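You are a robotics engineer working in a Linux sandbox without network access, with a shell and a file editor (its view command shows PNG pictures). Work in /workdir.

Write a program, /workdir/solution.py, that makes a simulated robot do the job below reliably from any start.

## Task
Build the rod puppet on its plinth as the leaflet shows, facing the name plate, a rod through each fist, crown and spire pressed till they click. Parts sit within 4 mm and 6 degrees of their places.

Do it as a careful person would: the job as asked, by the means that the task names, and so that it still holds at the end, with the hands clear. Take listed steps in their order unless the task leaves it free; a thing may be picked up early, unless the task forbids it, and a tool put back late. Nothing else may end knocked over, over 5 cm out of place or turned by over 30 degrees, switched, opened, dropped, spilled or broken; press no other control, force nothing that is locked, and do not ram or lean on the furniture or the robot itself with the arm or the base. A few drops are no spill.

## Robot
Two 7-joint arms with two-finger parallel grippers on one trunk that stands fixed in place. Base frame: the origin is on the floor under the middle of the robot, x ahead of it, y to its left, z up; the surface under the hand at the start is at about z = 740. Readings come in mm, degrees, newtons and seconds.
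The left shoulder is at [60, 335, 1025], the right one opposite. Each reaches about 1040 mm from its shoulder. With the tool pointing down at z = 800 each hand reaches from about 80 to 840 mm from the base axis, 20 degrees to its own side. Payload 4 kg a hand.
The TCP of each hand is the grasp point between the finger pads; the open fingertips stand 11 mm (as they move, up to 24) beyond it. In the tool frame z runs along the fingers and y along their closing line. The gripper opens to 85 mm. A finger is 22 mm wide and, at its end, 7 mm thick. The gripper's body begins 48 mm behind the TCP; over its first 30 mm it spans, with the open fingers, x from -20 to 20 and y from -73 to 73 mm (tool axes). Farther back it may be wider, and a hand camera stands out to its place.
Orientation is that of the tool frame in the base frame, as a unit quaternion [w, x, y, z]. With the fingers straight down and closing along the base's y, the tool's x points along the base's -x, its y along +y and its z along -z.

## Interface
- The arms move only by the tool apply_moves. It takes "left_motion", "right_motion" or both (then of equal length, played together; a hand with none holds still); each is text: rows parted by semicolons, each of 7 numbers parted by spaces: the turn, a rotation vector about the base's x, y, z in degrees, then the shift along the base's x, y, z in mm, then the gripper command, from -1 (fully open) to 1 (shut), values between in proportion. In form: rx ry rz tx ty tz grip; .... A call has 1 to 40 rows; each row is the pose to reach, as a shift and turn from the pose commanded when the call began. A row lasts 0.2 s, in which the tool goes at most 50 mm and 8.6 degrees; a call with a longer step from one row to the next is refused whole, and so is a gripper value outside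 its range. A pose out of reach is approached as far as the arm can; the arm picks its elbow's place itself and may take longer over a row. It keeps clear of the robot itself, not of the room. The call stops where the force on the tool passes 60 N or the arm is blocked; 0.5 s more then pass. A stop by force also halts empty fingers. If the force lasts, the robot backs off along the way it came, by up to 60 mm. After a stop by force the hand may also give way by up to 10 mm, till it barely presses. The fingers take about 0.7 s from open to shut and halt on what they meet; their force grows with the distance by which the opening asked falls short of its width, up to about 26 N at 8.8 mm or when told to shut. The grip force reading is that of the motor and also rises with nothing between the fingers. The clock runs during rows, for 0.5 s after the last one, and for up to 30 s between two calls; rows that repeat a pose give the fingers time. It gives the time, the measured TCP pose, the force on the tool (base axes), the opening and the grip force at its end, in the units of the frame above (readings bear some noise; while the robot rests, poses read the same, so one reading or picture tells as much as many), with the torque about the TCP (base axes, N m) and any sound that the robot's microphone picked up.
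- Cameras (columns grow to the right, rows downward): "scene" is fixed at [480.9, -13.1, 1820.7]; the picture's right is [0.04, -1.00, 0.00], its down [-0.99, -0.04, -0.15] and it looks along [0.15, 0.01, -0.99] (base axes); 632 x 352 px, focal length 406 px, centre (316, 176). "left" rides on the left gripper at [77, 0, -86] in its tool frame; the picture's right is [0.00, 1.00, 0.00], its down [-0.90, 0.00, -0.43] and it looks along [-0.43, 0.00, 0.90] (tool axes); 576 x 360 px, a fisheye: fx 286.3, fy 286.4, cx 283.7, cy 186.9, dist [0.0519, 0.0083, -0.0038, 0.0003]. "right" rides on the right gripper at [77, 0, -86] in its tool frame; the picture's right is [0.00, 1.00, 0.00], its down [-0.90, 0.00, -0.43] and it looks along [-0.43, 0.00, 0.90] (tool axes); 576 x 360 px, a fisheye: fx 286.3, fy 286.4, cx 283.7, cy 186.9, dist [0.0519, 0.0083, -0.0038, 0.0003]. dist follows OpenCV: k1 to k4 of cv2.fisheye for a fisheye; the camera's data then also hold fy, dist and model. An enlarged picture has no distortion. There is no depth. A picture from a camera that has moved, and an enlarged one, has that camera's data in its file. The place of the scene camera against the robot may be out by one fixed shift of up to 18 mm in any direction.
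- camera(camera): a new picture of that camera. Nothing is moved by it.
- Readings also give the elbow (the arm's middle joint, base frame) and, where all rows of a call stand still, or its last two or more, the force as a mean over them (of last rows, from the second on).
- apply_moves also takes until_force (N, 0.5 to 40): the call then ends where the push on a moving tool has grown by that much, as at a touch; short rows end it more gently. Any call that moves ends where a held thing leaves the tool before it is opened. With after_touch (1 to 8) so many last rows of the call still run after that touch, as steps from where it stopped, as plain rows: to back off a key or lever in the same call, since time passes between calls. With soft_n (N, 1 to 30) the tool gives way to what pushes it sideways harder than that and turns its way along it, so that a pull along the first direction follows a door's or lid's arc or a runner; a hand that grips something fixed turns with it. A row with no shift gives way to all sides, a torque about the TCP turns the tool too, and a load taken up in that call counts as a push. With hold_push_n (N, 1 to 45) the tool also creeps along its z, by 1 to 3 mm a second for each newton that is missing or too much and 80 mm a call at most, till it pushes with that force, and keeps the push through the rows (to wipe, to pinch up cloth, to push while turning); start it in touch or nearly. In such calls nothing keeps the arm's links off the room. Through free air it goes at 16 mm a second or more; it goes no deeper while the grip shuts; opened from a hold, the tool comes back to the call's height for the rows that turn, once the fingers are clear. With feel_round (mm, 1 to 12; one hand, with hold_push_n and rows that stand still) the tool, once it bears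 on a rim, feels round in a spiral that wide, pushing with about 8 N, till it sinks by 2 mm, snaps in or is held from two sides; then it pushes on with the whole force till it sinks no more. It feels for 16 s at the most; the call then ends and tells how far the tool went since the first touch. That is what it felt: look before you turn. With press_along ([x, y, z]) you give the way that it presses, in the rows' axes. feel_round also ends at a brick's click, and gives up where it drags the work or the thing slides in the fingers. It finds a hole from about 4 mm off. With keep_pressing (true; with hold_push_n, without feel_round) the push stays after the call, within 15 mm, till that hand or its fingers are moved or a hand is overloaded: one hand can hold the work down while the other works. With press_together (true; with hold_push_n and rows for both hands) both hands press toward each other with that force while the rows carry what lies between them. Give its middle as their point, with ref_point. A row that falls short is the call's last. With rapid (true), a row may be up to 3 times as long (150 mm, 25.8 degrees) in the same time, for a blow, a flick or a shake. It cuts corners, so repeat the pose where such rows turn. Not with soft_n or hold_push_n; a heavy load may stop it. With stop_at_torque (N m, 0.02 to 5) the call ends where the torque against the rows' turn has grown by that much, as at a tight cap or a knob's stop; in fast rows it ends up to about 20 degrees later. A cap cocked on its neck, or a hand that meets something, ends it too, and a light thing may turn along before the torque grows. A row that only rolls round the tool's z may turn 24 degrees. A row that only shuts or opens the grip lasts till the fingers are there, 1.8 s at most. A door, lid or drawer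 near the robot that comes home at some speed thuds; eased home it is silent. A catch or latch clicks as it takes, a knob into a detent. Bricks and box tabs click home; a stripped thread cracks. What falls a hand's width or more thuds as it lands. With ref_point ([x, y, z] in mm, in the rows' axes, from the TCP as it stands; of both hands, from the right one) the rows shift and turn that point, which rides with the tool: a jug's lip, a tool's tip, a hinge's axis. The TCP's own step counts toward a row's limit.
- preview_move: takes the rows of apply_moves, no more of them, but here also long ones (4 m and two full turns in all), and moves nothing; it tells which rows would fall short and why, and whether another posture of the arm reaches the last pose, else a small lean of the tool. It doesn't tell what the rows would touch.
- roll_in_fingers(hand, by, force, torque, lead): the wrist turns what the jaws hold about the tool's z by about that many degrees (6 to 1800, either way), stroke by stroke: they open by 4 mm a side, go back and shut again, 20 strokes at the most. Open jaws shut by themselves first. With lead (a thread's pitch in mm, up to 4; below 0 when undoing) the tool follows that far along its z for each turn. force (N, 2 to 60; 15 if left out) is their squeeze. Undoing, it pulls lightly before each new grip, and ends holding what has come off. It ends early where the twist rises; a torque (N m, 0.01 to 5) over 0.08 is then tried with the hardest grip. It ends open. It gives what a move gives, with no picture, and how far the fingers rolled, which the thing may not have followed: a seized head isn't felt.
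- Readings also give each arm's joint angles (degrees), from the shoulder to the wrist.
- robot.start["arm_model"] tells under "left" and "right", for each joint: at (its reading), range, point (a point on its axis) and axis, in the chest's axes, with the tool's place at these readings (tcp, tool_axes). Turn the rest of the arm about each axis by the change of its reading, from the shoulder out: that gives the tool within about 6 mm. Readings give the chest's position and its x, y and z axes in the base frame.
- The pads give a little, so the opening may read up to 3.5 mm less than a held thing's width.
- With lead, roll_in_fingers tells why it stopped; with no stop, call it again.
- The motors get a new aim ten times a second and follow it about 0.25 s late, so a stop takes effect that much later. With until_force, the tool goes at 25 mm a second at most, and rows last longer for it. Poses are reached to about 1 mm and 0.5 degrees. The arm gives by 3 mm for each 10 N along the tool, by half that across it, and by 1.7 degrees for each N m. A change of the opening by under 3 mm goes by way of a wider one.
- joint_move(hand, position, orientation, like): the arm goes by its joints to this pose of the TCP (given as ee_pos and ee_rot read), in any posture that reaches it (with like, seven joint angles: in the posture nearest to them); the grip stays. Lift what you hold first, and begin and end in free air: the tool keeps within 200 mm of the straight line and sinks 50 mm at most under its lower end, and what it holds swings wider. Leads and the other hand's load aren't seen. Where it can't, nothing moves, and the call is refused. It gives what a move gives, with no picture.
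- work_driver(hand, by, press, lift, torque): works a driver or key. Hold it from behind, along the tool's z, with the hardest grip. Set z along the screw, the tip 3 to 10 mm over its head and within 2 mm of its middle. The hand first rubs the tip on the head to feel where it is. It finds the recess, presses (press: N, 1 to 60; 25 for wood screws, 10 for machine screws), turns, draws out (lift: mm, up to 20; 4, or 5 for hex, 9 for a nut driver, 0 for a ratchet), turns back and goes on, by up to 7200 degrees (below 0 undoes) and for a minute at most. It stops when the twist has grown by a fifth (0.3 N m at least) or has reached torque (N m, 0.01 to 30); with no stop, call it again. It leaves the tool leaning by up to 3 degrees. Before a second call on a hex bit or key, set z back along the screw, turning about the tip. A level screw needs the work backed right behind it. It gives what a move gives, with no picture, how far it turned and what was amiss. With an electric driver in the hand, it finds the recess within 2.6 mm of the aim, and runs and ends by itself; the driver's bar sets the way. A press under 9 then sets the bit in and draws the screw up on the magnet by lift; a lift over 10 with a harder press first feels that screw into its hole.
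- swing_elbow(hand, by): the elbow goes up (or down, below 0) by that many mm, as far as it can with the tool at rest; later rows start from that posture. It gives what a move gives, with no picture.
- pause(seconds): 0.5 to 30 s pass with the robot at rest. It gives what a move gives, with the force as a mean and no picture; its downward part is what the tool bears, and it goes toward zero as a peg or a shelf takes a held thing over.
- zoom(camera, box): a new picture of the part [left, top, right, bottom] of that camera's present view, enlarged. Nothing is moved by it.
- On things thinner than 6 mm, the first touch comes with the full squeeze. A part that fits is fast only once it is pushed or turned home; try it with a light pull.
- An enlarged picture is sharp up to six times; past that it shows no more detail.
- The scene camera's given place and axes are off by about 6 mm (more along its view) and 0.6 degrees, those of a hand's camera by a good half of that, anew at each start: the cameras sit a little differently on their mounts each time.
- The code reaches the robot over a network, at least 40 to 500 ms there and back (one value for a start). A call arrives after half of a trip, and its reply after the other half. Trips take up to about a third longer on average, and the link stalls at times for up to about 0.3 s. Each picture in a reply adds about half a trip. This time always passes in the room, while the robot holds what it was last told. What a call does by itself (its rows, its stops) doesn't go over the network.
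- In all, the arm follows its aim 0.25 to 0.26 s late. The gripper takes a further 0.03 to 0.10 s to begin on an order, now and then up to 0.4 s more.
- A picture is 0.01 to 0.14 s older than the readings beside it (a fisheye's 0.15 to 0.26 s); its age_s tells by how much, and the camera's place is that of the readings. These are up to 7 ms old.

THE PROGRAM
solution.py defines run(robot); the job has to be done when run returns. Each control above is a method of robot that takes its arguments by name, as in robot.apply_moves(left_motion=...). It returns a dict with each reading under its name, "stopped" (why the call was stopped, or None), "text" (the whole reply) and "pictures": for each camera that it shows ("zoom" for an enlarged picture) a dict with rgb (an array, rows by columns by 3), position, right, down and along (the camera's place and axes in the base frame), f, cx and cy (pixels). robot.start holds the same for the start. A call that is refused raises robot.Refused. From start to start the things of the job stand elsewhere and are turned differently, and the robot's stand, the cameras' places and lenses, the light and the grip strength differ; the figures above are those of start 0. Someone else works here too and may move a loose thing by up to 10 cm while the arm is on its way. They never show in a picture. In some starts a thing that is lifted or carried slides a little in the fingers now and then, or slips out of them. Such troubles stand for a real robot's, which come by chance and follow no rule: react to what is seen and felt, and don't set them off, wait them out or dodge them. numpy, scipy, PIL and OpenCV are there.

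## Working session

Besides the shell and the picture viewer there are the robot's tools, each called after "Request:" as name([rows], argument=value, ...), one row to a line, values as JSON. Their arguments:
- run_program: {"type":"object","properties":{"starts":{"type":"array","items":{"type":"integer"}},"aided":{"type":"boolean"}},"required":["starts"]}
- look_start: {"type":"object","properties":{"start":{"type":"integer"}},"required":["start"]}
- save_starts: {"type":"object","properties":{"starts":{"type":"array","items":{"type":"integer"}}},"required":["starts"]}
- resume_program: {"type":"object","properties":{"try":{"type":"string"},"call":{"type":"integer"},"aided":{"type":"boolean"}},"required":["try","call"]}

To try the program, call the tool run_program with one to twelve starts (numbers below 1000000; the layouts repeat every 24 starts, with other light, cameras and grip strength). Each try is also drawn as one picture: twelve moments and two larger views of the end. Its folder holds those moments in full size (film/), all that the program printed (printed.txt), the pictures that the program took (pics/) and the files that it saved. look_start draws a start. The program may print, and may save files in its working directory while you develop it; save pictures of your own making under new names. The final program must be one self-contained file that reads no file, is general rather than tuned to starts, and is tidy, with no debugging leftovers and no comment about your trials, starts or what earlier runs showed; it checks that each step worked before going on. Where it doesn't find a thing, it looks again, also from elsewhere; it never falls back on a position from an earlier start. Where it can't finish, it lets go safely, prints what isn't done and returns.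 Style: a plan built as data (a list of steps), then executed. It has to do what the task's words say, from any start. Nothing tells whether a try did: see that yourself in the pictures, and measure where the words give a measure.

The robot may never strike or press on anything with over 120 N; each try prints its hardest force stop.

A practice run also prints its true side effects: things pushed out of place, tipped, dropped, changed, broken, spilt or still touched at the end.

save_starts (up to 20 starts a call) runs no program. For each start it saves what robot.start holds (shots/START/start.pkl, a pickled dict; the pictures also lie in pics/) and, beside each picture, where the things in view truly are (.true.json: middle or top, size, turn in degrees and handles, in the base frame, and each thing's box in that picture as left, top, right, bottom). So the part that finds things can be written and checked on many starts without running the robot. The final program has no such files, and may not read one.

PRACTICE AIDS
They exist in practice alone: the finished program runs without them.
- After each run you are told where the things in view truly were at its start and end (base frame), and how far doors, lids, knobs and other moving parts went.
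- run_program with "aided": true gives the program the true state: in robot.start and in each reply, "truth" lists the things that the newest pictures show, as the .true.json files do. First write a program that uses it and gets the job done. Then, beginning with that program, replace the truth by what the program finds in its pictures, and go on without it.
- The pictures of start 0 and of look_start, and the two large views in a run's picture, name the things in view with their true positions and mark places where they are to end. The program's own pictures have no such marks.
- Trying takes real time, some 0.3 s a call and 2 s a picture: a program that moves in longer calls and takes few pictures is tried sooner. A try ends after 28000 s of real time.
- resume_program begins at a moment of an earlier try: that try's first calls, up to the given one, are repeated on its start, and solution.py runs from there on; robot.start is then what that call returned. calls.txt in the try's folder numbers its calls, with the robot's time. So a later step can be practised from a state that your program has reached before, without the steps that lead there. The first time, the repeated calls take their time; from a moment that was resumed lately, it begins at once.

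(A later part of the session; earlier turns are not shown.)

```bash
cd /workdir; cat src/45_search.py src/50_room.py
```

```text
# ------------------------------------------------------------------------------------ finding things

UPRIGHT, ANY_WAY = np.array([1, 1, 0.05, 0.02, 0.02, 1]), np.ones(6)
DIRECTIONS = heading(137.508 * np.arange(80), np.degrees(np.arcsin(np.linspace(-0.99, 0.99, 80))))
SPOTS = np.stack(np.meshgrid(np.arange(300, 1100, 6.0), np.arange(-800, 700, 6.0), 0), -1)[:, :, 0]


@lru_cache(maxsize=None)
def aspects(shape):
    """Points on a shape and, in turns, points just off it; their colours; and how much each counts from
    each direction: the former where they show, the latter where they lie beside the outline."""
    points, normals, colours = (v[:300] for v in shape.surface)
    body, far = Body("", shape, np.eye(4)), 20 * shape.radius
    halo = points + unit(normals + unit(points - shape.centre)) * (4 + 0.05 * shape.radius)
    weight = np.mean(colours[:, None] == colours, 1) ** -0.4 * np.where(colours == WOOD, 0.3, 1)
    weights = np.zeros((len(points), 2, len(DIRECTIONS)), np.float32)
    for k, direction in enumerate(DIRECTIONS):
        lifted = points + 1.5 * shape.cell * normals
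        shows = (normals @ direction > 0.25) & ~hidden(lifted, far * direction, [body], ())
        beside = ~hidden(halo - 2 * shape.radius * direction, far * direction, [body], (), 2.5)
        weights[:, :, k] = np.c_[shows, beside] * weight[:, None] / weight.mean()
    return np.stack([points, halo], 1).reshape(-1, 3), np.repeat(colours, 2), weights.reshape(-1, len(DIRECTIONS))


@lru_cache(maxsize=None)
def rests(shape):
    """Rotations in which a shape may come to lie on a table, the likely ones more often."""
    hull, weight = ConvexHull(shape.cloud), shape.surface[0].mean(0)
    downs = Rotation.random(300, np.random.default_rng(0)).apply(Z)
    for _ in range(40):
        downs = downs[:, None] + 0.06 * np.vstack([np.zeros(3), DIRECTIONS[::6]])
        heights = (unit(downs) @ (hull.points[hull.vertices] - weight).T).max(-1)
        downs = unit(downs[np.arange(len(downs)), heights.argmin(1)])
    return rot([swing(down, -Z) for down in downs])


def showing(views, body, most=None):
    """The views that show a body, the sharpest first."""
    def sharpness(view):
        pixels = view.project(place(body.pose, body.shape.surface[0][:40]))
        seen = np.mean(sample(view.colours, pixels) > 0)
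        return seen * (seen > 0.3) * view.lens["f"] / norm(body.centre - view.eye)

    return [view for view in sorted(views, key=sharpness, reverse=True)[:most] if sharpness(view) > 0]


@dataclass(order=True)
class Find:
    """A pose for a body, with how well its edges and its colours match the pictures there."""
    quality: float = 0.0
    match: float = 0.0
    colour: float = -0.3
    pose: np.ndarray = field(default=None, compare=False)

    @property
    def sure(self):
        return self.match > 0.72 and self.quality > 0.53


class Evidence:
    """The colours in some views, less those that the known bodies account for."""

    def __init__(self, views, known, table=None):
        self.views, self.known, self.table = views, known, table
        self.maps = [view.colours_without(known) for view in views]

    def _shown(self, points):
        """For each view: the sets of points that lie near its frame, and the colours there."""
        for view, image in zip(self.views, self.maps):
            rows = np.flatnonzero(view.holds(view.project(points[:, 0]), -view.size[0] / 4))
            if len(rows):
                yield view, rows, sample(image, view.project(points[rows]))

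    def votes(self, points, colour):
        """From -1 to 1, how far the views agree that the points have this colour."""
        total, count = np.zeros((2, len(points)))
        for _, rows, shown in self._shown(points[:, None]):
            total[rows] += 2 * (shown[:, 0] & colour > 0) - 1.0 * (shown[:, 0] > 0)
            count[rows] += shown[:, 0] > 0
        return total / (count + 0.7)

    def agreement(self, shape, poses, count=120):
        """From -1 to 1, how far the views show the shape's colours at these poses, and not round them."""
        points, colours, weights = (v[:2 * count] for v in aspects(shape))
        sums = np.zeros((4, len(poses)))
        for view, rows, shown in self._shown(place(poses, points).astype(np.float32)):
            sight = place(inv(poses[rows]), view.eye) - shape.centre
            counted = weights.T[(sight @ DIRECTIONS.T).argmax(1)] * (shown > 0)
            own = counted * (shown & colours > 0)
            sums[:, rows] += [own[:, ::2].sum(1), counted[:, ::2].sum(1), own[:, 1::2].sum(1), counted[:, 1::2].sum(1)]
        return (2 * sums[0] - sums[1]) / (sums[1] + 0.15 * count) - 0.8 * (sums[2] + 0.5) / (sums[3] + 2)

    def table_sides(self):
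        """The lines that bound the table top, as outward normals and offsets."""
        blue = self.votes(SPOTS.reshape(-1, 3) + Z * TABLE_Z, BLUE).reshape(SPOTS.shape[:2]) > 0.5
        patches = ndimage.label(ndimage.binary_opening(blue, np.ones((4, 4))))[0]
        sizes = np.bincount(patches.ravel(), blue.ravel() & (patches.ravel() > 0))
        return ConvexHull(SPOTS[sizes[patches] > 0.15 * sizes.max(), :2]).equations

    def overhang(self, points):
        return np.max(points[..., :2] @ self.table[:, :2].T + self.table[:, 2], -1)

    def misfit(self, shape, poses):
        """A measure of how far the poses lie off the table, or within it or a known body."""
        points = place(poses, shape.surface[0][:30])
        depth = np.maximum(TABLE_Z - points[..., 2], -clearance(points[..., None, :], self.known, 0.0, False))
        return np.clip(depth / 3 - 1, 0, 2).mean(1) + np.clip(self.overhang(points.mean(1)) / 50, 0, None)

    def guesses(self, shape, upright):
        """Poses on the table that put the shape's most telling colour where the pictures show it."""
        rng = np.random.default_rng(0)
        spots, floors = SPOTS[self.overhang(SPOTS) < 10], [TABLE_Z] + [TABLE_Z + TRAY_HEIGHT] * (shape.cell == 1)
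        points, normals, colours = shape.surface
        colour = min((c for c in np.unique(colours) if np.mean(colours == c) > 0.06),
                     key=lambda c: [bool(c & common) for common in (WOOD, WHITE, CANE, BROWN, BLACK, GOLD, RED)])
        marks = (points - 2 * normals)[colours == colour][:500]
        if upright:
            turns = rot(Z * rng.uniform(0, 360, (1500, 1)))
        else:
            turns = np.concatenate([rot(Z * rng.uniform(0, 360, (3000, 1))) @ np.tile(rests(shape), (10, 1, 1)),
                                    Rotation.random(3000, rng).as_matrix()])
        rises = np.percentile(marks[:, 2] - shape.low[2], [30, 85]) if upright else [6, 15, 30]
        anchors = np.vstack([spots + Z * (floor + rise) for floor in floors for rise in rises])
        anchors = anchors[clearance(anchors[:, None], self.known, 0.0, False) > -2]
        votes = self.votes(anchors, colour)
        anchors, votes = anchors[votes >= 0.6 * max(votes.max(), 0)], votes[votes >= 0.6 * max(votes.max(), 0)]
        if not len(anchors):
            return np.zeros((0, 4, 4))
        cell, crowd = np.unique(anchors[:, :2] // 40, axis=0, return_inverse=True, return_counts=True)[1:]
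        chance = (votes + 0.01) ** 2 / np.sqrt(crowd[cell.ravel()])
        anchors = anchors[rng.choice(len(anchors), len(turns), p=chance / chance.sum())]
        poses = pose(anchors - np.einsum("nij,nj->ni", turns, marks[rng.integers(len(marks), size=len(turns))]), turns)
        if upright:
            levels = np.array(floors) - shape.low[2]
            poses[:, 2, 3] = levels[abs(poses[:, 2, 3:] - levels).argmin(1)]
        return poses

    def climb(self, shape, poses, freedom, reach=1.0):
        """The few distinct poses, bred from these, that agree best with the colours."""
        if not len(poses):
            return poses
        rng = np.random.default_rng(0)
        scale = reach * freedom * np.repeat([3 + 0.1 * shape.radius, 14], 3)
        for count, keep, jitter in ((25, 50, 1), (45, 30, 0.7), (70, 16, 0.45), (100, 8, 0.25), (160, 3, 0)):
            order = np.argsort(self.misfit(shape, poses) - self.agreement(shape, poses, count))[:600]
            marks, best = place(poses[order], shape.landmarks), []
            while len(order) and len(best) < keep:
                best.append(order[0])
                far = norm(marks - marks[0], axis=-1).mean(1) > 2 + 0.15 * shape.radius
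                order, marks = order[far], marks[far]
            poses = parents = poses[best]
            if jitter:
                poses = np.repeat(parents, 400 // keep, 0)
                change = rng.normal(size=(len(poses), 6)) * scale * jitter * rng.uniform(0.3, 1, (len(poses), 1))
                centres, turn = place(poses, shape.centre), rot(change[:, 3:])
                moves = pose(centres + change[:, :3] - np.einsum("nij,nj->ni", turn, centres), turn)
                poses = np.concatenate([parents, moves @ poses])
        return poses

    def weigh(self, body, poses, root, play=0.5):
        """Fits a copy of the body from each of the poses, and gives the best outcome."""
        trial, finds = Body(body.name, body.shape), [Find()]
        for trial.pose in poses:
            views = showing(self.views, trial, 5)
            if views and self.agreement(body.shape, trial.pose[None])[0] > max(f.colour for f in finds) - 0.15:
                match = fit({trial: root}, views, self.known, play)[trial].match
                colour = self.agreement(body.shape, trial.pose[None], 300)[0]
                finds.append(Find((match + colour / 2) / 1.5, match, colour, trial.pose))
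        return max(finds)

    def polish(self, body, find, root, play=0.5):
        """Fits again, widely and then narrowly, for as long as that helps."""
        while find.quality and not find.sure:
            wide = self.weigh(body, [find.pose], 3 * root, play)
            again = max(wide, self.weigh(body, [wide.pose if wide.quality else find.pose], root, play))
            if again.quality < find.quality + 0.02:
                return max(find, again)
            find = again
        return find

# ------------------------------------------------------------------------------- room and clearance

WALL_POINT, WALL_NORMAL = np.array([400, -600, 0.0]), heading(81)
TRUNK = np.array([(0, 0, z, 150) for z in (750, 870, 990)] + [(-60, 0, z, 110) for z in (1110, 1230, 1350)]
                 + [(60, y, z, 60) for y in (-335, 335) for z in (780, 860, 940)], float)


class Trouble(Exception):
    """Something didn't go as planned."""


class NoWay(Trouble):
    """A hand can't get to where it should."""


class Lost(Trouble):
    """A thing isn't where it was thought to be."""


class Stuck(Trouble):
    """A part is held in a way that is of no use."""


def finger_end(opening):
    """How far the fingertips stand beyond the TCP."""
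    return min(24, math.sqrt(57.15 ** 2 - (opening / 2 - 5) ** 2) - 32)


@lru_cache(maxsize=None)
def gripper(opening):
    """Spheres (x, y, z, radius) that fill a hand in its tool frame."""
    w, e = opening / 2, finger_end(opening)
    knuckle = np.array([55 + opening / 12, -64 - opening / 3.7])
    finger = [(x, w + 3.2, e - z, 3.2) for x in (-8, -2.7, 2.7, 8) for z in (3.2, 9, 15, 21, 27, 34)]
    finger += [(x, w + y, e - 1, 1) for x in (-10, 10) for y in (1, 6)]
    finger += [(x, w + 8, e - z, 4.8) for x in (-3, 3) for z in (9, 16, 23, 30, 36)]
    finger += [(x, w + 16, e - 44, 8) for x in (-6, 6)]
    for t in (0, 0.3, 0.6):
        finger += [(x, w + 6 + t * (6.7 - w), e - 43 - t * (33 + e), 6.5) for x in (-13, 0, 13)]
    for t in (0, 0.33, 0.66, 1):
        finger += [(x, *(1 - t) * np.array([w + 26, e - 48]) + t * knuckle, 9) for x in (-7, 7)]
    finger += [(x, 11, -60, 11) for x in (-6, 6)] + [(0, 22, -82, 20), (0, 42, -82, 14), (58, 27, -151, 25)]
    body = [(0, 0, -115, 41), (0, 0, -145, 44), (0, 0, -180, 47), (0, 0, -220, 47), (0, 0, -260, 48), (0, 0, -305, 56),
            (-40, 0, -92, 18), (-40, 0, -113, 18), (82, 0, -100, 20), (62, 0, -113, 13), (44, 0, -122, 13),
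            (58, 0, -151, 25)]
    return np.vstack([finger, np.array(finger) * [1, -1, 1, 1], body])


def moved(T, spheres):
    centres = place(T, spheres[:, :3])
    return np.concatenate([centres, np.broadcast_to(spheres[:, 3:], centres.shape[:-1] + (1,))], -1)


def apart(spheres, others):
    """The least distance between each set of spheres and one other set."""
    sets = spheres.reshape(-1, *spheres.shape[-2:])
    least = np.empty(len(sets))
    for i, own in enumerate(sets):
        squares = np.sum(own[:, :3] ** 2, 1)[:, None] + np.sum(others[:, :3] ** 2, 1) - 2 * own[:, :3] @ others[:, :3].T
        least[i] = (np.sqrt(np.maximum(squares, 0)) - own[:, 3:] - others[:, 3]).min()
    return least.reshape(spheres.shape[:-2])


def bounds_clearance(points):
    return np.minimum(points[..., 2] - TABLE_Z, (points - WALL_POINT) @ WALL_NORMAL)


def clearance(spheres, bodies, enough=40.0, bounded=True):
    """The least distance of each set of spheres or points from the bodies, the table and the wall."""
    points, radii = spheres[..., :3].reshape(-1, 3), spheres[..., 3:].sum(-1).ravel()
    free = np.minimum(bounds_clearance(points) - radii, enough) if bounded else np.full(len(points), enough)
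    squares = np.sum(points ** 2, 1)
    for body in bodies:
        centre = body.centre
        near = squares - 2 * points @ centre + centre @ centre < (body.shape.radius + radii + enough) ** 2
        if near.any():
            free[near] = np.minimum(free[near], body.distance(points[near]) - radii[near])
    return free.reshape(spheres.shape[:-1]).min(-1)
```

```bash
cd /workdir; cat src/55_hand.py
```

```text
# ------------------------------------------------------------------------------------------- hands

TRANSIT_MARGIN = 28.0
LINKS = 12
EMPTY = 2.5


class Hand:
    """One arm with its gripper and camera."""

    def __init__(self, robot, side, things):
        self.robot, self.side, self.things = robot, side, things
        self.chain = Chain(robot.start["arm_model"][side], np.array(robot.start["chest position"]))
        self.other = self.load = self.hold = None
        self.read(robot.start)
        self.aim, self.opening = self.tool, 85.0
        self.camera = Camera(self)

    def read(self, reply):
        w, x, y, z = reply[f"{self.side}_ee_rot"]
        self.tool = pose(reply[f"{self.side}_ee_pos"], Rotation.from_quat([x, y, z, w]).as_matrix())
        self.q = np.array(reply[f"{self.side}_joint angles"], float)
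        self.force = np.array(reply[f"{self.side}_force"], float)
        self.width = reply[f"{self.side}_width"]
        if self.load:
            self.load.pose = self.tool @ self.hold

    def call(self, control, **arguments):
        reply = control(**arguments)
        self.other.read(reply)
        self.read(reply)
        for hand in (self, self.other):
            if hand.load and hand.width < EMPTY:
                lost, hand.load, hand.aim = hand.load, None, hand.tool
                lost.pose = None
                raise Lost(f"the {lost.name} slipped out of the fingers")
        return reply

    def rest(self, seconds=0.5):
        return self.call(self.robot.pause, seconds=seconds)

    @property
    def obstacles(self):
        return [b for b in self.things if b.pose is not None and b is not self.load and b is not self.other.load]

    def spheres(self, q=None, tool=None, loaded=True):
        """The spheres of arm, hand and load: as they are now, or in these postures."""
        if q is None:
            q, tool = self.q, self.tool
        own, elbow, wrist = self.chain.forward(q)
        shares = np.linspace(0, 1, 7)[:, None]
        elbow, wrist = elbow[..., None, :], wrist[..., None, :]
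        links = np.concatenate([self.chain.shoulder + shares[1:] * (elbow - self.chain.shoulder),
                                elbow + shares[1:] * (wrist - elbow)], -2)
        links = np.concatenate([links, np.full(links.shape[:-1] + (1,), 55.0)], -1)
        carried = gripper(round(min(85, max(self.width, 0))))
        if self.load and loaded:
            cloud = self.load.shape.cloud
            cloud = cloud[::max(1, len(cloud) // 80)]
            carried = np.vstack([carried, np.c_[place(self.hold, cloud), np.full(len(cloud), 2.0)]])
        return np.concatenate([links, moved(own if tool is None else tool, carried)], -2)

    def clearance(self, q, tool=None):
        spheres = self.spheres(q, tool)
        return np.minimum.reduce([clearance(spheres, self.obstacles), apart(spheres, self.other.spheres()),
                                  apart(spheres[..., 6:, :], TRUNK)])

    def efforts(self, ways):
        """For each way (a few tool poses) and posture: what it costs, and the joint angles along it."""
        q = self.chain.postures(ways)
        elbow = self.chain.forward(q)[1]
        cost = self.chain.strain(q) + np.tile((SWIVELS - 15) / 70, 2) ** 2
        cost += np.clip(120 - bounds_clearance(elbow), 0, None) / 40
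        cost[(bounds_clearance(elbow) < 70) | (elbow[..., 1] * self.chain.outward < 60) | (elbow[..., 2] < 960)] = np.inf
        steps = abs(np.diff(q, axis=1, append=q[:, -1:])).max((1, 3))
        return np.where(steps < 50, cost.max(1), np.inf), np.swapaxes(q, 1, 2)

    def choices(self, ways, costs, margin, avoid=None):
        """The ways whose start is clear by the margin and whose arm is clear all along, the cheapest
        first: their number, and the joint angles and spheres along them."""
        costs = np.broadcast_to(costs, len(ways))
        rows = np.argsort(costs)[:min(1500, np.isfinite(costs).sum())]
        if not len(rows):
            return
        effort, q = self.efforts(ways[rows])
        effort = effort + abs(q[:, :, 0] - self.q).max(-1) / 70 + costs[rows, None]
        order = np.argsort(effort, axis=None)[:np.isfinite(effort).sum()]
        failures = np.zeros(len(rows))
        for i, k in zip(*np.unravel_index(order, effort.shape)):
            if failures[i] < 8:
                spheres = self.spheres(q[i, k], ways[rows[i]])
                if (avoid is not None and apart(spheres[:, LINKS:], avoid).min() < 0
                        or clearance(spheres[0, LINKS:], self.obstacles) < margin):
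                    failures[i] = np.inf
                elif (clearance(spheres[:, :LINKS], self.obstacles).min() > 15 and apart(spheres[:, 6:], TRUNK).min() > 5
                      and (avoid is None or apart(spheres[:, :LINKS], avoid).min() > 0)):
                    failures[i] += 4
                    yield rows[i], q[i, k], spheres
                else:
                    failures[i] += 1

    def go(self, ways, costs=0.0, margin=4.0, avoid=None):
        """Goes to the start of the cheapest way that it can reach, and tells which that is."""
        other = self.other.spheres() + [0, 0, 0, margin]
        choices = self.choices(ways, costs, margin, other if avoid is None else np.vstack([other, avoid]))
        for i, q, _ in itertools.islice(choices, 6):
            if max(gap(ways[i, 0], self.tool)) < 1.5 or self._travel(ways[i, 0], q[0]):
                return i
        raise NoWay(f"the {self.side} hand finds no clear way")

    def _travel(self, target, goal):
        """Follows a clear route by the joints, in shorter legs where a long one is refused."""
        for longest in (150, 50, 20):
            route = self._route(goal)
            if route is None:
                return False
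            legs = [a + (b - a) * share for a, b in zip(route, route[1:])
                    for share in np.linspace(0, 1, math.ceil(abs(b - a).max() / longest + 1e-6) + 1)[1:]]
            try:
                for q in legs[:-1]:
                    self._joint_move(self.chain.forward(q)[0], q)
                self._joint_move(target, goal)
                return True
            except self.robot.Refused:
                continue
        return False

    def _route(self, goal):
        """Postures from here to the goal with clear straight ways between them, or None."""
        error = self.tool[:3, 3] - self.chain.forward(self.q)[0][:3, 3]
        ends = [(self.tool, self.clearance(self.q, self.tool)), (self.chain.forward(goal)[0], self.clearance(goal))]

        def clear(a, b):
            q = np.linspace(a, b, int(abs(b - a).max() / 1.5) + 3)
            tools = shifted(self.chain.forward(q)[0], error * np.exp(-abs(q - self.q).max(1, keepdims=True) / 20))
            way = tools[:, :3, 3]
            if (way[:, 2].min() < min(way[0, 2], way[-1, 2]) - 35
                    or norm(way - np.linspace(way[0], way[-1], len(q)), axis=1).max() > 170):
                return False
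            need = np.minimum(TRANSIT_MARGIN, np.min([free - 2 + 0.2 * norm(way - end[:3, 3], axis=1)
                                                      for end, free in ends], 0))
            return all(np.all(self.clearance(q[k::3], tools[k::3]) >= need[k::3]) for k in range(3))

        if clear(self.q, goal):
            return [self.q, goal]
        nodes = [self.q, goal]
        for q, (end, _) in zip(nodes[:2], ends):
            backs = [shifted(end, up * Z - back * end[:3, 2]) for up in (0, 50, 120, 220) for back in (0, 50, 120)]
            options = self.chain.postures(np.array(backs[1:]))
            nodes += list(options[np.arange(len(options)), norm(options - q, axis=-1).argmin(1)])
        rng = np.random.default_rng(0)
        scatter = rng.normal(size=(240, 7)) * rng.uniform(8, 35, (240, 1))
        nodes = np.vstack([nodes, self.q + rng.random((240, 1)) * (goal - self.q) + scatter])
        usable = np.all((nodes > self.chain.limits[:, 0] + 5) & (nodes < self.chain.limits[:, 1] - 5), 1)
        usable &= (nodes[:, 1] > 8) & (nodes[:, 3] > 20) & (abs(nodes[:, 5]) > 12)
        usable[usable] = self.clearance(nodes[usable]) > 8
        nodes = nodes[usable | (np.arange(len(nodes)) < 2)]
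        change = nodes[:, None] - nodes
        costs = abs(change).max(-1) + 0.3 * norm(change, axis=-1) + 25
        costs[0, 1], checked = np.inf, set()
        for _ in range(150):
            before = dijkstra(costs, indices=0, return_predecessors=True)[1]
            if before[1] < 0:
                break
            path = [1]
            while path[0]:
                path.insert(0, before[path[0]])
            for leg in zip(path, path[1:]):
                if leg not in checked and not clear(*nodes[list(leg)]):
                    costs[leg] = np.inf
                    costs[:, [i for i in leg if i > 1]] += 6
                    break
                checked.add(leg)
            else:
                return list(nodes[path])
        return None

    def _joint_move(self, target, q):
        x, y, z, w = Rotation.from_matrix(target[:3, :3]).as_quat().tolist()
        reply = self.call(self.robot.joint_move, hand=self.side, position=target[:3, 3].tolist(),
                          orientation=[w, x, y, z], like=q.tolist())
        self.aim = self.tool if reply["stopped"] else target
        if reply["stopped"]:
            raise Trouble(f"the {self.side} arm was stopped: {reply['stopped']}")

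    def slide(self, target=None, opening=None, step=30.0, settle=1, **options):
        """Moves the tool along a straight line, so many mm a row, and sets the fingers."""
        start, target = self.aim, self.aim if target is None else target
        self.opening = self.opening if opening is None else float(np.clip(opening, 0, 85))
        distance, turn = gap(target, start)
        count = min(max(1, math.ceil(distance / step), math.ceil(turn / min(6, step))), 40 - settle)
        way = between(start, target, np.minimum(np.arange(1, count + settle + 1) / count, 1))
        rows = np.c_[rotvec(way[:, :3, :3] @ start[:3, :3].T), way[:, :3, 3] - start[:3, 3],
                     np.full(len(way), 1 - self.opening / 42.5)]
        motion = "; ".join(" ".join(f"{v:.3f}" for v in row) for row in rows)
        reply = self.call(self.robot.apply_moves, **{f"{self.side}_motion": motion}, **options)
        self.aim = target
        if "on the row's line" in (reply["stopped"] or "") and distance > 0.1:
            done = (self.tool[:3, 3] - start[:3, 3]) @ (target[:3, 3] - start[:3, 3]) / distance ** 2
            self.aim = between(start, target, [np.clip(done, 0, 1)])[0]
        elif reply["stopped"]:
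            self.aim = self.tool
        return reply

    def open(self):
        if self.opening < 85 and not self.load:
            self.slide(opening=85)

    def let_go(self):
        """Opens the fingers a little and draws them back along themselves."""
        self.load = None
        self.slide(opening=self.width + FINGER_PLAY, settle=2)
        self.slide(backed(self.aim, [25])[0], step=4, settle=0, until_force=8)
        self.slide(backed(self.aim, [BACK_OFF - 25])[0], step=15)

    def carry(self, target, **options):
        """Moves the load along a straight line to this pose."""
        wanted = target @ inv(self.hold)
        return self.slide(pose(wanted[:3, 3] + self.aim[:3, 3] - self.tool[:3, 3],
                               wanted[:3, :3] @ self.tool[:3, :3].T @ self.aim[:3, :3]), **options)

    def viewpoints(self, point, directions, distances):
        """Tool poses from which the camera sees a point clear of the fingers, at every roll."""
        directions = np.reshape(directions, (-1, 1, 1, 3))
        rolls = rot(Z * np.arange(0, 360, 30.0)[:, None]) @ rot(X * -14)
        eyes = point - directions * np.reshape(distances, (-1, 1, 1))
        return (pose(eyes, axes_from(directions, np.cross(directions, [0.01, 0, 1])) @ rolls)
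                @ inv(self.camera.mount)).reshape(-1, 4, 4)


class Camera:
    """The camera that rides on a hand."""

    def __init__(self, hand):
        self.hand, self.lens = hand, hand.robot.start["pictures"][hand.side]
        self.mount = inv(hand.tool) @ camera_pose(self.lens)
        self.correction, self.colour_table = np.eye(4), None

    def balance(self, views):
        """Learns the camera's colours from the table top, the bluest of what it shows."""
        tones = np.vstack([v.table_tones() for v in views if v.camera is self])
        warmth = tones[:, 0] + tones[:, 1]
        self.colour_table = colour_table(np.median(tones[warmth < np.percentile(warmth, 20) + 0.07], 0))

    @property
    def pose(self):
        return self.hand.tool @ self.mount @ self.correction

    def screens(self):
        """The spheres of the robot that may stand in the way."""
        spheres = np.vstack([h.spheres(loaded=False) for h in (self.hand, self.hand.other)])
        return spheres[norm(spheres[:, :3] - self.pose[:3, 3], axis=1) > spheres[:, 3] + 25]

    def view(self, points=None):
        """A new view: of all, or enlarged to hold the points; None if they are out of sight."""
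        robot, side = self.hand.robot, self.hand.side
        if points is None:
            return View(robot.camera(camera=side)["pictures"][side], self, self.screens())
        size = np.array(self.lens["rgb"].shape[1::-1])
        pixels = to_pixels(self.lens, self.pose, points)
        if not np.all((pixels > 0) & (pixels < size), 1).any():
            return None
        low, high = np.clip(pixels.min(0) - 4, 0, size), np.clip(pixels.max(0) + 4, 0, size)
        half = np.maximum((high - low) / 2, size[0] / 14)
        middle = np.clip((low + high) / 2, half, size - half)
        box = np.rint([*middle - half, *middle + half]).astype(int).tolist()
        return View(robot.zoom(camera=side, box=box)["pictures"]["zoom"], self, self.screens())
```

```bash
cd /workdir; cat src/60_scene.py src/65_grasps.py src/90_plan.py
```

```text
# ------------------------------------------------------------------------------------------- scene

WORK_AREA = np.array([660, -70, 760.0])
UNSEEN = Shape([block(750, -50, 330, 560, TABLE_Z, 990, WOOD), block(1000, -100, 150, 330, TABLE_Z, 1130, WOOD)], cell=15)
FOUND, SEEN_WELL, GONE = 0.45, 0.55, -0.55


def box_round(point, half, height=40):
    return point + np.array(list(itertools.product((-half, half), (-half, half), (-height / 2, height / 2))))


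def extent(*bodies, margin=8):
    return np.vstack([place(body.pose, body.shape.cloud) + side * margin for body in bodies for side in (-1, 1)])


def standing(shape):
    """How far a thing that stands upright may be from a first guess."""
    return spread([2 * shape.cell, 2 * shape.cell, 1], [0.3, 0.3, 2])


def overlaps(shape, T, bodies):
    points = place(T, shape.surface[0][:100])
    return any(np.mean(body.distance(points) < 2) > 0.4 for body in bodies)


class Scene:
    """Both hands, and all that their cameras have shown of the things on the table."""

    def __init__(self, robot, parts):
        self.parts = parts
        self.plinth, self.leaflet = Body("plinth", PLINTH), Body("leaflet", LEAFLET)
        self.trays = [Body("limb tray", LIMB_TRAY), Body("body tray", BODY_TRAY)]
        self.unseen = Body("what hasn't been seen", UNSEEN, np.eye(4))
        self.things = [self.plinth, self.leaflet, *self.trays, *parts]
        self.built, self.table, self.surveys = [], None, 0
        self.hands = [Hand(robot, side, self.things + [self.unseen]) for side in ("left", "right")]
        self.hands[0].other, self.hands[1].other = self.hands[::-1]

    @property
    def known(self):
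        return [b for b in self.things if b.pose is not None]

    @property
    def loose(self):
        return [b for b in self.known if b in self.parts and b not in self.built + [hand.load for hand in self.hands]]

    def pictures(self, *boxes):
        """New views from both hands, enlarged to hold each of these sets of points."""
        self.hands[0].rest()
        return [view for box in boxes for hand in self.hands if (view := hand.camera.view(box))]

    def riders(self, tray):
        """The parts that a tray carries."""
        return [b for b in self.loose if b.centre[2] > TABLE_Z + TRAY_HEIGHT + 3
                and np.all(abs(place(inv(tray.pose), b.centre))[:2] < tray.shape.high[:2])]

    def locate(self, spreads, views):
        """Fits bodies to views, and notes how the loads among them sit in the fingers."""
        fits = fit(spreads, views, self.known, play=1.5)
        for hand in self.hands:
            if hand.load in spreads:
                hand.hold = inv(hand.tool) @ hand.load.pose
        return fits

    def seek_load(self, hand, views):
        """Finds a load anew that may have slid down between the pads, or swung about them."""
        part, (tcp, closing) = hand.load, hand.tool[:3, [3, 1]].T
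        down = closing * closing[2] - Z
        seeds = [shifted(turned(part.pose, closing * turn, tcp), down * drop)
                 for drop in (0, 10, 20, 30) for turn in (0, -18, 18, -36, 36)]
        root = spread([4, 1, 4], [2, 6, 2], hand.tool[:3, :3], part.centre - tcp)
        others, rng, scored = [b for b in self.known if b is not part], np.random.default_rng(0), []
        for seed in seeds:
            trial = Body(part.name, part.shape, seed)
            change, score = coarse_fit([trial], views, [trial, *others], root, rng)
            scored.append((score, nudged(seed, change, trial.centre)))
        evidence = Evidence(views, others, self.table)
        poses = [T for _, T in sorted(scored, key=lambda pair: -pair[0])[:3]]
        stayed, moved = (evidence.weigh(part, some, root / 2, 1.5) for some in ([part.pose], poses))
        if moved.quality > stayed.quality + 0.02:
            part.pose, hand.hold = moved.pose, inv(hand.tool) @ moved.pose

    def missed(self, views, bodies):
        """Those of the bodies whose places these views show empty."""
        def gone(body):
            evidence = Evidence(showing(views, body), [b for b in self.known if b is not body])
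            trial = Body(body.name, body.shape, body.pose)
            return (evidence.agreement(body.shape, body.pose[None])[0] < GONE
                    and fit({trial: standing(body.shape)}, evidence.views, evidence.known)[trial].match < 0.7)

        return [body for body in bodies if gone(body)]

    def park(self, hand, avoid=None):
        """Takes a hand up to its own side of the table."""
        poses = hand.viewpoints(WORK_AREA + 330 * hand.chain.outward * Y,
                                heading(np.array([-12, 10, -35]) * hand.chain.outward, -52), [440, 520])
        hand.go(poses[:, None], margin=20, avoid=avoid)

    def go(self, hand, ways, costs, margin=4.0, avoid=None):
        """Takes a hand to the start of the cheapest way; a free other hand makes room if need be."""
        try:
            return hand.go(ways, costs, margin, avoid)
        except NoWay:
            if hand.other.load:
                raise
        self.park(hand.other)
        return hand.go(ways, costs, margin, avoid)

    @staticmethod
    def _pictures(hand, *boxes):
        hand.rest()
        return [view for box in boxes if (view := hand.camera.view(box))]

    def _visit(self, hand, point, azimuth, elevation, *boxes, distance=440):
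        """Views from about this direction, whole (None) or enlarged; none if it is out of reach."""
        azimuth, elevation = azimuth * hand.chain.outward + 17 * math.sin(2 * self.surveys), elevation + self.surveys
        turns = np.array([0, -10, 10, -25, 25])
        poses = hand.viewpoints(point, heading(azimuth + turns, elevation), [distance, distance + 40])
        try:
            hand.go(poses[:, None], np.repeat(abs(turns) / 25, len(poses) // len(turns)), margin=10)
        except NoWay:
            return []
        return self._pictures(hand, *boxes)

    def survey(self, seats_in_use=()):
        """Looks at the whole table, from other places each time, and finds every loose thing anew."""
        middle, views = box_round(WORK_AREA, 170), []
        sides = {hand: WORK_AREA + 300 * hand.chain.outward * Y for hand in self.hands}
        for hand in self.hands:
            views += self._visit(hand, sides[hand], -12, -52, None)
        for hand in self.hands:
            views += self._visit(hand, WORK_AREA, -60, -55, None, middle)
            views += self._visit(hand, WORK_AREA, 0, -84, None, middle, box_round(sides[hand], 170))
            views += self._visit(hand, WORK_AREA, 5, -48, None, middle)
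            views += self._visit(hand, sides[hand], -12, -52, box_round(sides[hand], 190))
        self.surveys += 1
        if self.table is None:
            for hand in self.hands:
                hand.camera.balance(views)
            self.table = Evidence(views, []).table_sides()
        loose = [part for part in self.parts if part not in self.built and all(part is not h.load for h in self.hands)]
        seen_before = [(b.shape, b.pose) for b in self.known]
        seats = {part: inv(self.plinth.pose) @ part.pose for part in self.built}
        for body in (self.plinth, self.leaflet, *self.trays, *loose, *seats):
            body.pose = None
        self._find([self.plinth], views, seen_before, 4 if self.unseen.pose is not None else 0.5)
        if self.plinth.pose is None:
            raise Lost("the plinth wasn't found")
        for part, seat in seats.items():
            part.pose = self.plinth.pose @ seat
        if self.unseen.pose is not None:
            self._calibrate(views, (4, 1.5))
        self._find([self.leaflet, *self.trays], views, seen_before)
        for tray in self.trays:
            if tray.pose is not None and any(HOMES.get(part.shape, [None])[0] is tray.shape for part in loose):
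                hand = max(self.hands, key=lambda h: h.chain.outward * tray.centre[1])
                for azimuth, elevation in ((0, -80), (30, -55), (-45, -55)):
                    views += self._visit(hand, tray.centre, azimuth, elevation, box_round(tray.centre, 150))
        homes = [(shape, tray.pose @ pose(home)) for shape, (holder, places) in HOMES.items() for home in places
                 for tray in self.trays if tray.shape is holder and tray.pose is not None]
        self._find(loose, views, seen_before + homes + [(shape, self.plinth.pose @ seat) for shape, seat in seats_in_use])
        if self.unseen.pose is not None and all(b.pose is not None for b in (self.leaflet, *self.trays)):
            self.unseen.pose = None
            self._calibrate(views + self._close_ups(), (2.5, 1))

    def _close_ups(self):
        """Near views of the plinth from both hands, each turned another way."""
        views, top = [], place(self.plinth.pose, PLINTH.cloud)
        for hand in self.hands:
            point = self.plinth.pose[:3, 3]
            views += self._visit(hand, point, 0, -82, top, distance=210)
            with contextlib.suppress(NoWay):
                hand.go(turned(hand.tool, np.outer([100, -100, 70, -70], Z), point)[:, None], [0, 0, 2, 2], margin=15)
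                views += self._pictures(hand, top)
            views += self._visit(hand, point, -45, -50, top, distance=220)
            self.park(hand)
        return views

    def _find(self, bodies, views, expected, play=0.5):
        """Finds bodies, the large ones first: where they are expected, else standing anywhere, else lying anyhow."""
        for searching in (False, True):
            for body in sorted(bodies, key=lambda b: -b.shape.bulk):
                hints = [T for shape, T in expected if shape is body.shape and not overlaps(shape, T, self.known)]
                if body.pose is not None or not (searching or hints):
                    continue
                evidence = Evidence(views, self.known, self.table)
                best = evidence.weigh(body, hints, standing(body.shape), play)
                if searching:
                    best = max(best, self._seek_standing(evidence, body, play))
                    if body in self.parts and not best.sure:
                        best = max(best, self._seek_lying(evidence, body, hints))
                if best.sure or searching and best.quality > FOUND:
                    body.pose = best.pose

    def _seek_standing(self, evidence, body, play):
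        shape = body.shape
        poses = evidence.climb(shape, evidence.guesses(shape, True), UPRIGHT)
        if body is self.plinth or body in self.trays:
            poses = [*poses[:2], *(turned(T, Z * 180, place(T, shape.centre)) for T in poses[:1])]
        best = evidence.weigh(body, poses, standing(shape), play)
        if body not in self.parts:
            best = evidence.polish(body, best, standing(shape), play)
        if body in self.trays and best.quality:
            T = max((best.pose, turned(best.pose, Z * 180, best.pose[:3, 3])), key=lambda T: sum(
                evidence.agreement(part, T @ pose(places)).sum() for part, (tray, places) in HOMES.items() if tray is shape))
            best = evidence.weigh(body, [T], standing(shape))
        return best

    @staticmethod
    def _seek_lying(evidence, body, hints):
        poses = [T for seeds in (evidence.guesses(body.shape, False), np.reshape(hints, (-1, 4, 4)))
                 for T in evidence.climb(body.shape, seeds, ANY_WAY)]
        return evidence.polish(body, evidence.weigh(body, poses, spread(2, 5)), spread(1.5, 4))

    def _calibrate(self, views, doubts):
        """Corrects the cameras' places so that all views agree on the plinth."""
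        others = [b for b in self.known if b is not self.plinth]
        for doubt in doubts:
            sightings = []
            for view in showing(views, self.plinth):
                alone = Body("plinth", PLINTH, self.plinth.pose)
                found = fit({alone: spread([doubt] * 3, [doubt / 4] * 3)}, [view], others)[alone]
                sightings.append((view, alone.pose, found))
            calibrate(self.plinth, sightings)
            for view in views:
                view.pose = view.given @ view.camera.correction

# ------------------------------------------------------------------------------------------ grasps

FINGER_PLAY, BACK_OFF, LIFT = 10.0, 65.0, 65.0


def across(point, direction, cost=0.0):
    """A place to pinch a part along one direction."""
    return np.array(point, float), [direction], cost


def around(point, axis, cost=0.0):
    """A place to pinch a part along any direction square to an axis."""
    axis = unit(axis)
    return np.array(point, float), rot(np.outer(np.arange(0, 180, 30), axis)) @ (Z if axis[1] else Y), cost


PINCHES = {
    CENTRE_ROD: [across((0, 0, z), Y, cost) for z, cost in ((200, 0), (160, 0), (112, 0), (70, 1))],
    HAND_ROD: [across((0, 0, z), Y, cost) for z, cost in ((189, 0), (150, 1), (110, 1))],
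    SKIRT: [across((0, 0, z), Y) for z in (80, 55, 30)],
    BELT: [across((0, 0, 7), Y), across((0, 0, 9.5), Y), across((14, 0, 7), Z, 1)],
    COLLAR: [*(across((0, 0, z), Y) for z in (5, 7, 9.3)), across((9, 0, 5), Z, 2)],
    TORSO: [across((0, 0, 47), X, 0.5), around((0, 0, 6), Z, 0.5), across((0, 0, 45), Y), across((0, 29, 33), X, 1),
            across((22, 0, 44), Y, 1.5), across((-22, 0, 44), Y, 1.5)],
    WING: [across((0, 0, -8), X, 4), *(across((x, 0, z), Y) for x, z in ((0, 72), (27, 48), (-27, 48), (0, 45)))],
    HEAD: [around((0, 0, 44), Z), around((0, 0, 6), Z, 1), around((0, 0, 62), Z, 2)],
    UPPER_ARM: [around((2, 0, 4.4), X), around((13, 0, 3.4), X), around((22.2, 0, -14), Z, 0.5),
                around((25.5, 0, -28), (-5.5, 0, 21), 0.5), around((44, 0, -38), Z, 0.5), across((44, 0, -38), Z, 1),
                across((0, 0, -9), Y, 2)],
    FOREARM: [around((0, -20, 6.5), Y), around((0, 0, 6.5), Z), around((0, -50, 6.5), Z, 0.5),
              across((0, -50, 6.5), Z, 1)],
    CROWN: [across((0, 0, 4), Y), across((0, 0, 15), Y, 0.5), across((0, 0, 34), Y, 3)],
    SPIRE: [across((0, 0, 5), Y), across((0, 0, 7), Y), across((0, 0, 9.3), Y), across((0, 0, 17), Y, 3)],
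    BODY_TRAY: [around((85, 42, 48), Z)],
    LIMB_TRAY: [around((x, 62, 45), Z) for x in (-85, -20)] + [around((38, y, 58), Z) for y in (45, -35)],
}


def backed(tools, distances):
    """For each tool pose, the poses so far back along the fingers."""
    return tools[..., None, :, :] @ pose(np.outer(distances, -Z))


def raised(tools, heights):
    return pose(np.outer(heights, Z)) @ tools[..., None, :, :]


def finger_room(ways, openings, bodies, bounded=True):
    """The least clearance of the gripper along each way, a row of tool poses."""
    openings, free = np.broadcast_to(np.rint(np.minimum(openings, 85)), len(ways)), np.full(len(ways), 10.0)
    for k in range(ways.shape[1]):
        for opening in np.unique(openings[free > 0]):
            rows = np.flatnonzero((openings == opening) & (free > 0))
            free[rows] = np.minimum(free[rows], clearance(moved(ways[rows, k], gripper(opening)), bodies, 10.0, bounded))
    return free


@lru_cache(maxsize=None)
def grasps(shape):
    """Tool poses in a part's frame at which the pads meet it face to face, their openings and costs."""
    skin, found = np.vstack([shape.surface[0][:3000], shape.edges[0]]), []
    for site, closings, cost in PINCHES[shape]:
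        points = skin[norm(skin - site, axis=1) < 50] - site
        for closing in closings:
            frames = rot(np.outer(np.arange(0, 360, 15), closing)) @ axes_from(closing, X if closing[2] > 0.9 else Z)
            frames = frames[..., [1, 2, 0]]
            x, y, z = np.moveaxis(points @ frames, -1, 0)
            weight = (shape.surface[0].mean(0) - site) @ frames
            for depth, side in ((3, 0), (5, 0), (11, 0), (19, 0), (6, 6), (6, -6)):
                pads = np.array([(abs(x - side) < 11 + k) & (abs(z - depth + 18.5) < 18.5 + k) for k in (-3.5, 0, 2)])
                reach = np.array([np.where(pads, way, -99).max(-1) for way in (y, -y)])
                under, high, low = pads[1], reach[0, 1], -reach[1, 1]
                slope = (np.diff(reach, axis=1) / [[3.5], [2]]).max((0, 1))
                contacts = under & np.array([y > high[:, None] - 0.4, y < low[:, None] + 0.4])
                spots = np.array([np.sum(contacts * v, -1) / (contacts.sum(-1) + 1e-9) for v in (x, z)])
                off, (aside, ahead) = norm(spots[:, 0] - spots[:, 1], axis=0), spots.mean(1)
                costs = (cost + off / 3 + 3 * slope + abs(aside - side) / 8 + np.clip(9 - depth + ahead, 0, None) / 4
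                         + np.hypot(weight[:, 0] - aside, weight[:, 2] - ahead) / 60)
                for k in np.flatnonzero((off < 3) & (slope < 0.45) & (high - low > 4) & (high - low < 78)):
                    tcp = site + frames[k] @ [side, (high[k] + low[k]) / 2, depth - finger_end(high[k] - low[k])]
                    found += [(pose(tcp, frames[k] * flip), high[k] - low[k], costs[k]) for flip in ([1, 1, 1], [-1, -1, 1])]
    tools, widths, costs = map(np.array, zip(*found))
    own = [Body("", shape, np.eye(4))]
    clear = finger_room(backed(tools, [0, 10, 25]), widths + FINGER_PLAY, own, False) > 1.5
    return tools[clear], widths[clear], costs[clear]


def spins(shape):
    """The turns that leave a shape as it is."""
    return pose(rotation=rot(np.outer(np.arange(0, 360, 15 if shape.round else 360), Z)))


def way_costs(hand, ways, carrying, backing, widths, bodies):
    """What it costs a hand to follow each way.  The fingers are shut on the part while it makes the
    moves 'carrying' from the way's middle pose, and a little open while it makes those in 'backing'."""
    wrists = ways[..., :3, 3] - WRIST_TO_TCP * ways[..., :3, 2]
    rows = np.flatnonzero(np.all((norm(wrists - hand.chain.shoulder, axis=-1) < UPPER_LINK + LOWER_LINK - 8)
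                                 & (wrists[..., 2] > TABLE_Z + 60), 1))
    free = finger_room(raised(ways[rows, 1], carrying), widths[rows], bodies)
    rows, free = rows[free > 1], free[free > 1]
    free = np.minimum(free, finger_room(backed(ways[rows, 1], backing), widths[rows] + FINGER_PLAY, bodies))
    rows, free = rows[free > 1], free[free > 1]
    costs = np.full(len(ways), np.inf)
    for some in np.array_split(np.arange(len(rows)), len(rows) // 500 + 1):
        if len(some):
            costs[rows[some]] = hand.efforts(ways[rows[some]])[0].min(1) + 4 * np.clip(1 - free[some] / 6, 0, 1) ** 2
    return costs


def pick_ways(hand, part, lift, tools, widths, bodies):
    """For each grasp and each of the part's spins: the way to pick the part up, and its cost."""
    at = (part.pose @ spins(part.shape) @ tools[:, None]).reshape(-1, 4, 4)
    ways = np.stack([backed(at, [BACK_OFF])[:, 0], at, shifted(at, lift * Z)], 1)
    costs = way_costs(hand, ways, [0, 8, 20, 40], [0, 8, 20, 40, BACK_OFF], np.repeat(widths, len(at) // len(tools)),
                      [b for b in bodies if b is not part])
    return ways.reshape(len(tools), -1, 3, 4, 4), costs.reshape(len(tools), -1)


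def place_ways(hand, shape, seat, rise, tools, widths, bodies):
    """For each grasp and each of the part's spins: the way to lower it onto its seat, and its cost."""
    at = (seat @ spins(shape) @ tools[:, None]).reshape(-1, 4, 4)
    ways = np.stack([shifted(at, rise * Z), at, backed(at, [BACK_OFF])[:, 0]], 1)
    costs = way_costs(hand, ways, np.linspace(-1, rise, int(rise / 15) + 2), [0, 8, 20, 40, BACK_OFF],
                      np.repeat(widths, len(at) // len(tools)), bodies)
    return ways.reshape(len(tools), -1, 3, 4, 4), costs.reshape(len(tools), -1)


def shortlist(tools, costs, most):
    """The cheapest grasps that differ clearly from each other."""
    order, best = np.argsort(costs)[:np.isfinite(costs).sum()], []
    while len(order) and len(best) < most:
        best.append(order[0])
        order = order[norm(tools[order, :3] / [0.45, 0.45, 0.45, 7] - tools[order[0], :3] / [0.45, 0.45, 0.45, 7],
                           axis=(1, 2)) > 1]
    return np.array(best, int)


def sharing_costs(tool, width, tools, widths, least=4):
    """What it costs to take a part by each of these grasps while another hand holds it."""
    giver = np.vstack([moved(tool, gripper(round(width))),
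                       moved(backed(tool, [0, 15]), gripper(round(min(85, width + FINGER_PLAY)))).reshape(-1, 4)])
    free = np.array([apart(moved(backed(T, [0, 15, 40]), gripper(round(min(85, w + FINGER_PLAY)))), giver).min()
                     if np.dot(T[:3, 2], tool[:3, 2]) < 0.35 else 0 for T, w in zip(tools, widths)])
    return np.where(free > least, 3 * np.clip(1 - free / 20, 0, 1) ** 2 + tools[:, :3, 2] @ tool[:3, 2] + 1, np.inf)

# -------------------------------------------------------------------------------------------- plan

@dataclass
class Step:
    """One part and its seat in the puppet's frame.  'through' names what it has to enter on its way
    down, each with the height above the seat at which they meet."""
    name: str
    shape: Shape
    position: tuple
    through: dict
    yaw: float = 0.0
    tenon: bool = False
    clicks: bool = False

    @property
    def seat(self):
        return pose(self.position, rot(Z * self.yaw))

    @property
    def rise(self):
        return max(self.through.values())

    @property
    def tip(self):
        """The point of the part that goes in first."""
        return -Z * self.rise * self.tenon


PLAN = [
    Step("centre rod", CENTRE_ROD, (0, 0, -25), {"plinth": 25}),
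    Step("skirt", SKIRT, (0, 0, 0), {"centre rod": 199}),
    Step("belt", BELT, (0, 0, 95), {"centre rod": 104}),
    Step("torso", TORSO, (0, 0, 109), {"centre rod": 90}),
    Step("wing", WING, (0, 30, 148.8), {"torso": 14}, tenon=True),
    Step("collar", COLLAR, (0, 0, 169), {"centre rod": 30}),
    Step("left upper arm", UPPER_ARM, (28, 0, 162.2), {"torso": 14}, tenon=True),
    Step("right upper arm", UPPER_ARM, (-28, 0, 162.2), {"torso": 14}, yaw=180, tenon=True),
    Step("left forearm", FOREARM, (72, 0, 132.2), {"left upper arm": 14}, tenon=True),
    Step("right forearm", FOREARM, (-72, 0, 132.2), {"right upper arm": 14}, tenon=True),
    Step("left hand rod", HAND_ROD, (72, -50, -25), {"left forearm": 168.7, "plinth": 25}),
    Step("right hand rod", HAND_ROD, (-72, -50, -25), {"right forearm": 168.7, "plinth": 25}),
    Step("head", HEAD, (0, 0, 180), {"centre rod": 19}),
    Step("crown", CROWN, (0, 0, 236), {"head": 10}, clicks=True),
    Step("spire", SPIRE, (0, 0, 266), {"crown": 9}, clicks=True),
]
SEATS = {"plinth": np.eye(4), **{step.name: step.seat for step in PLAN}}
```

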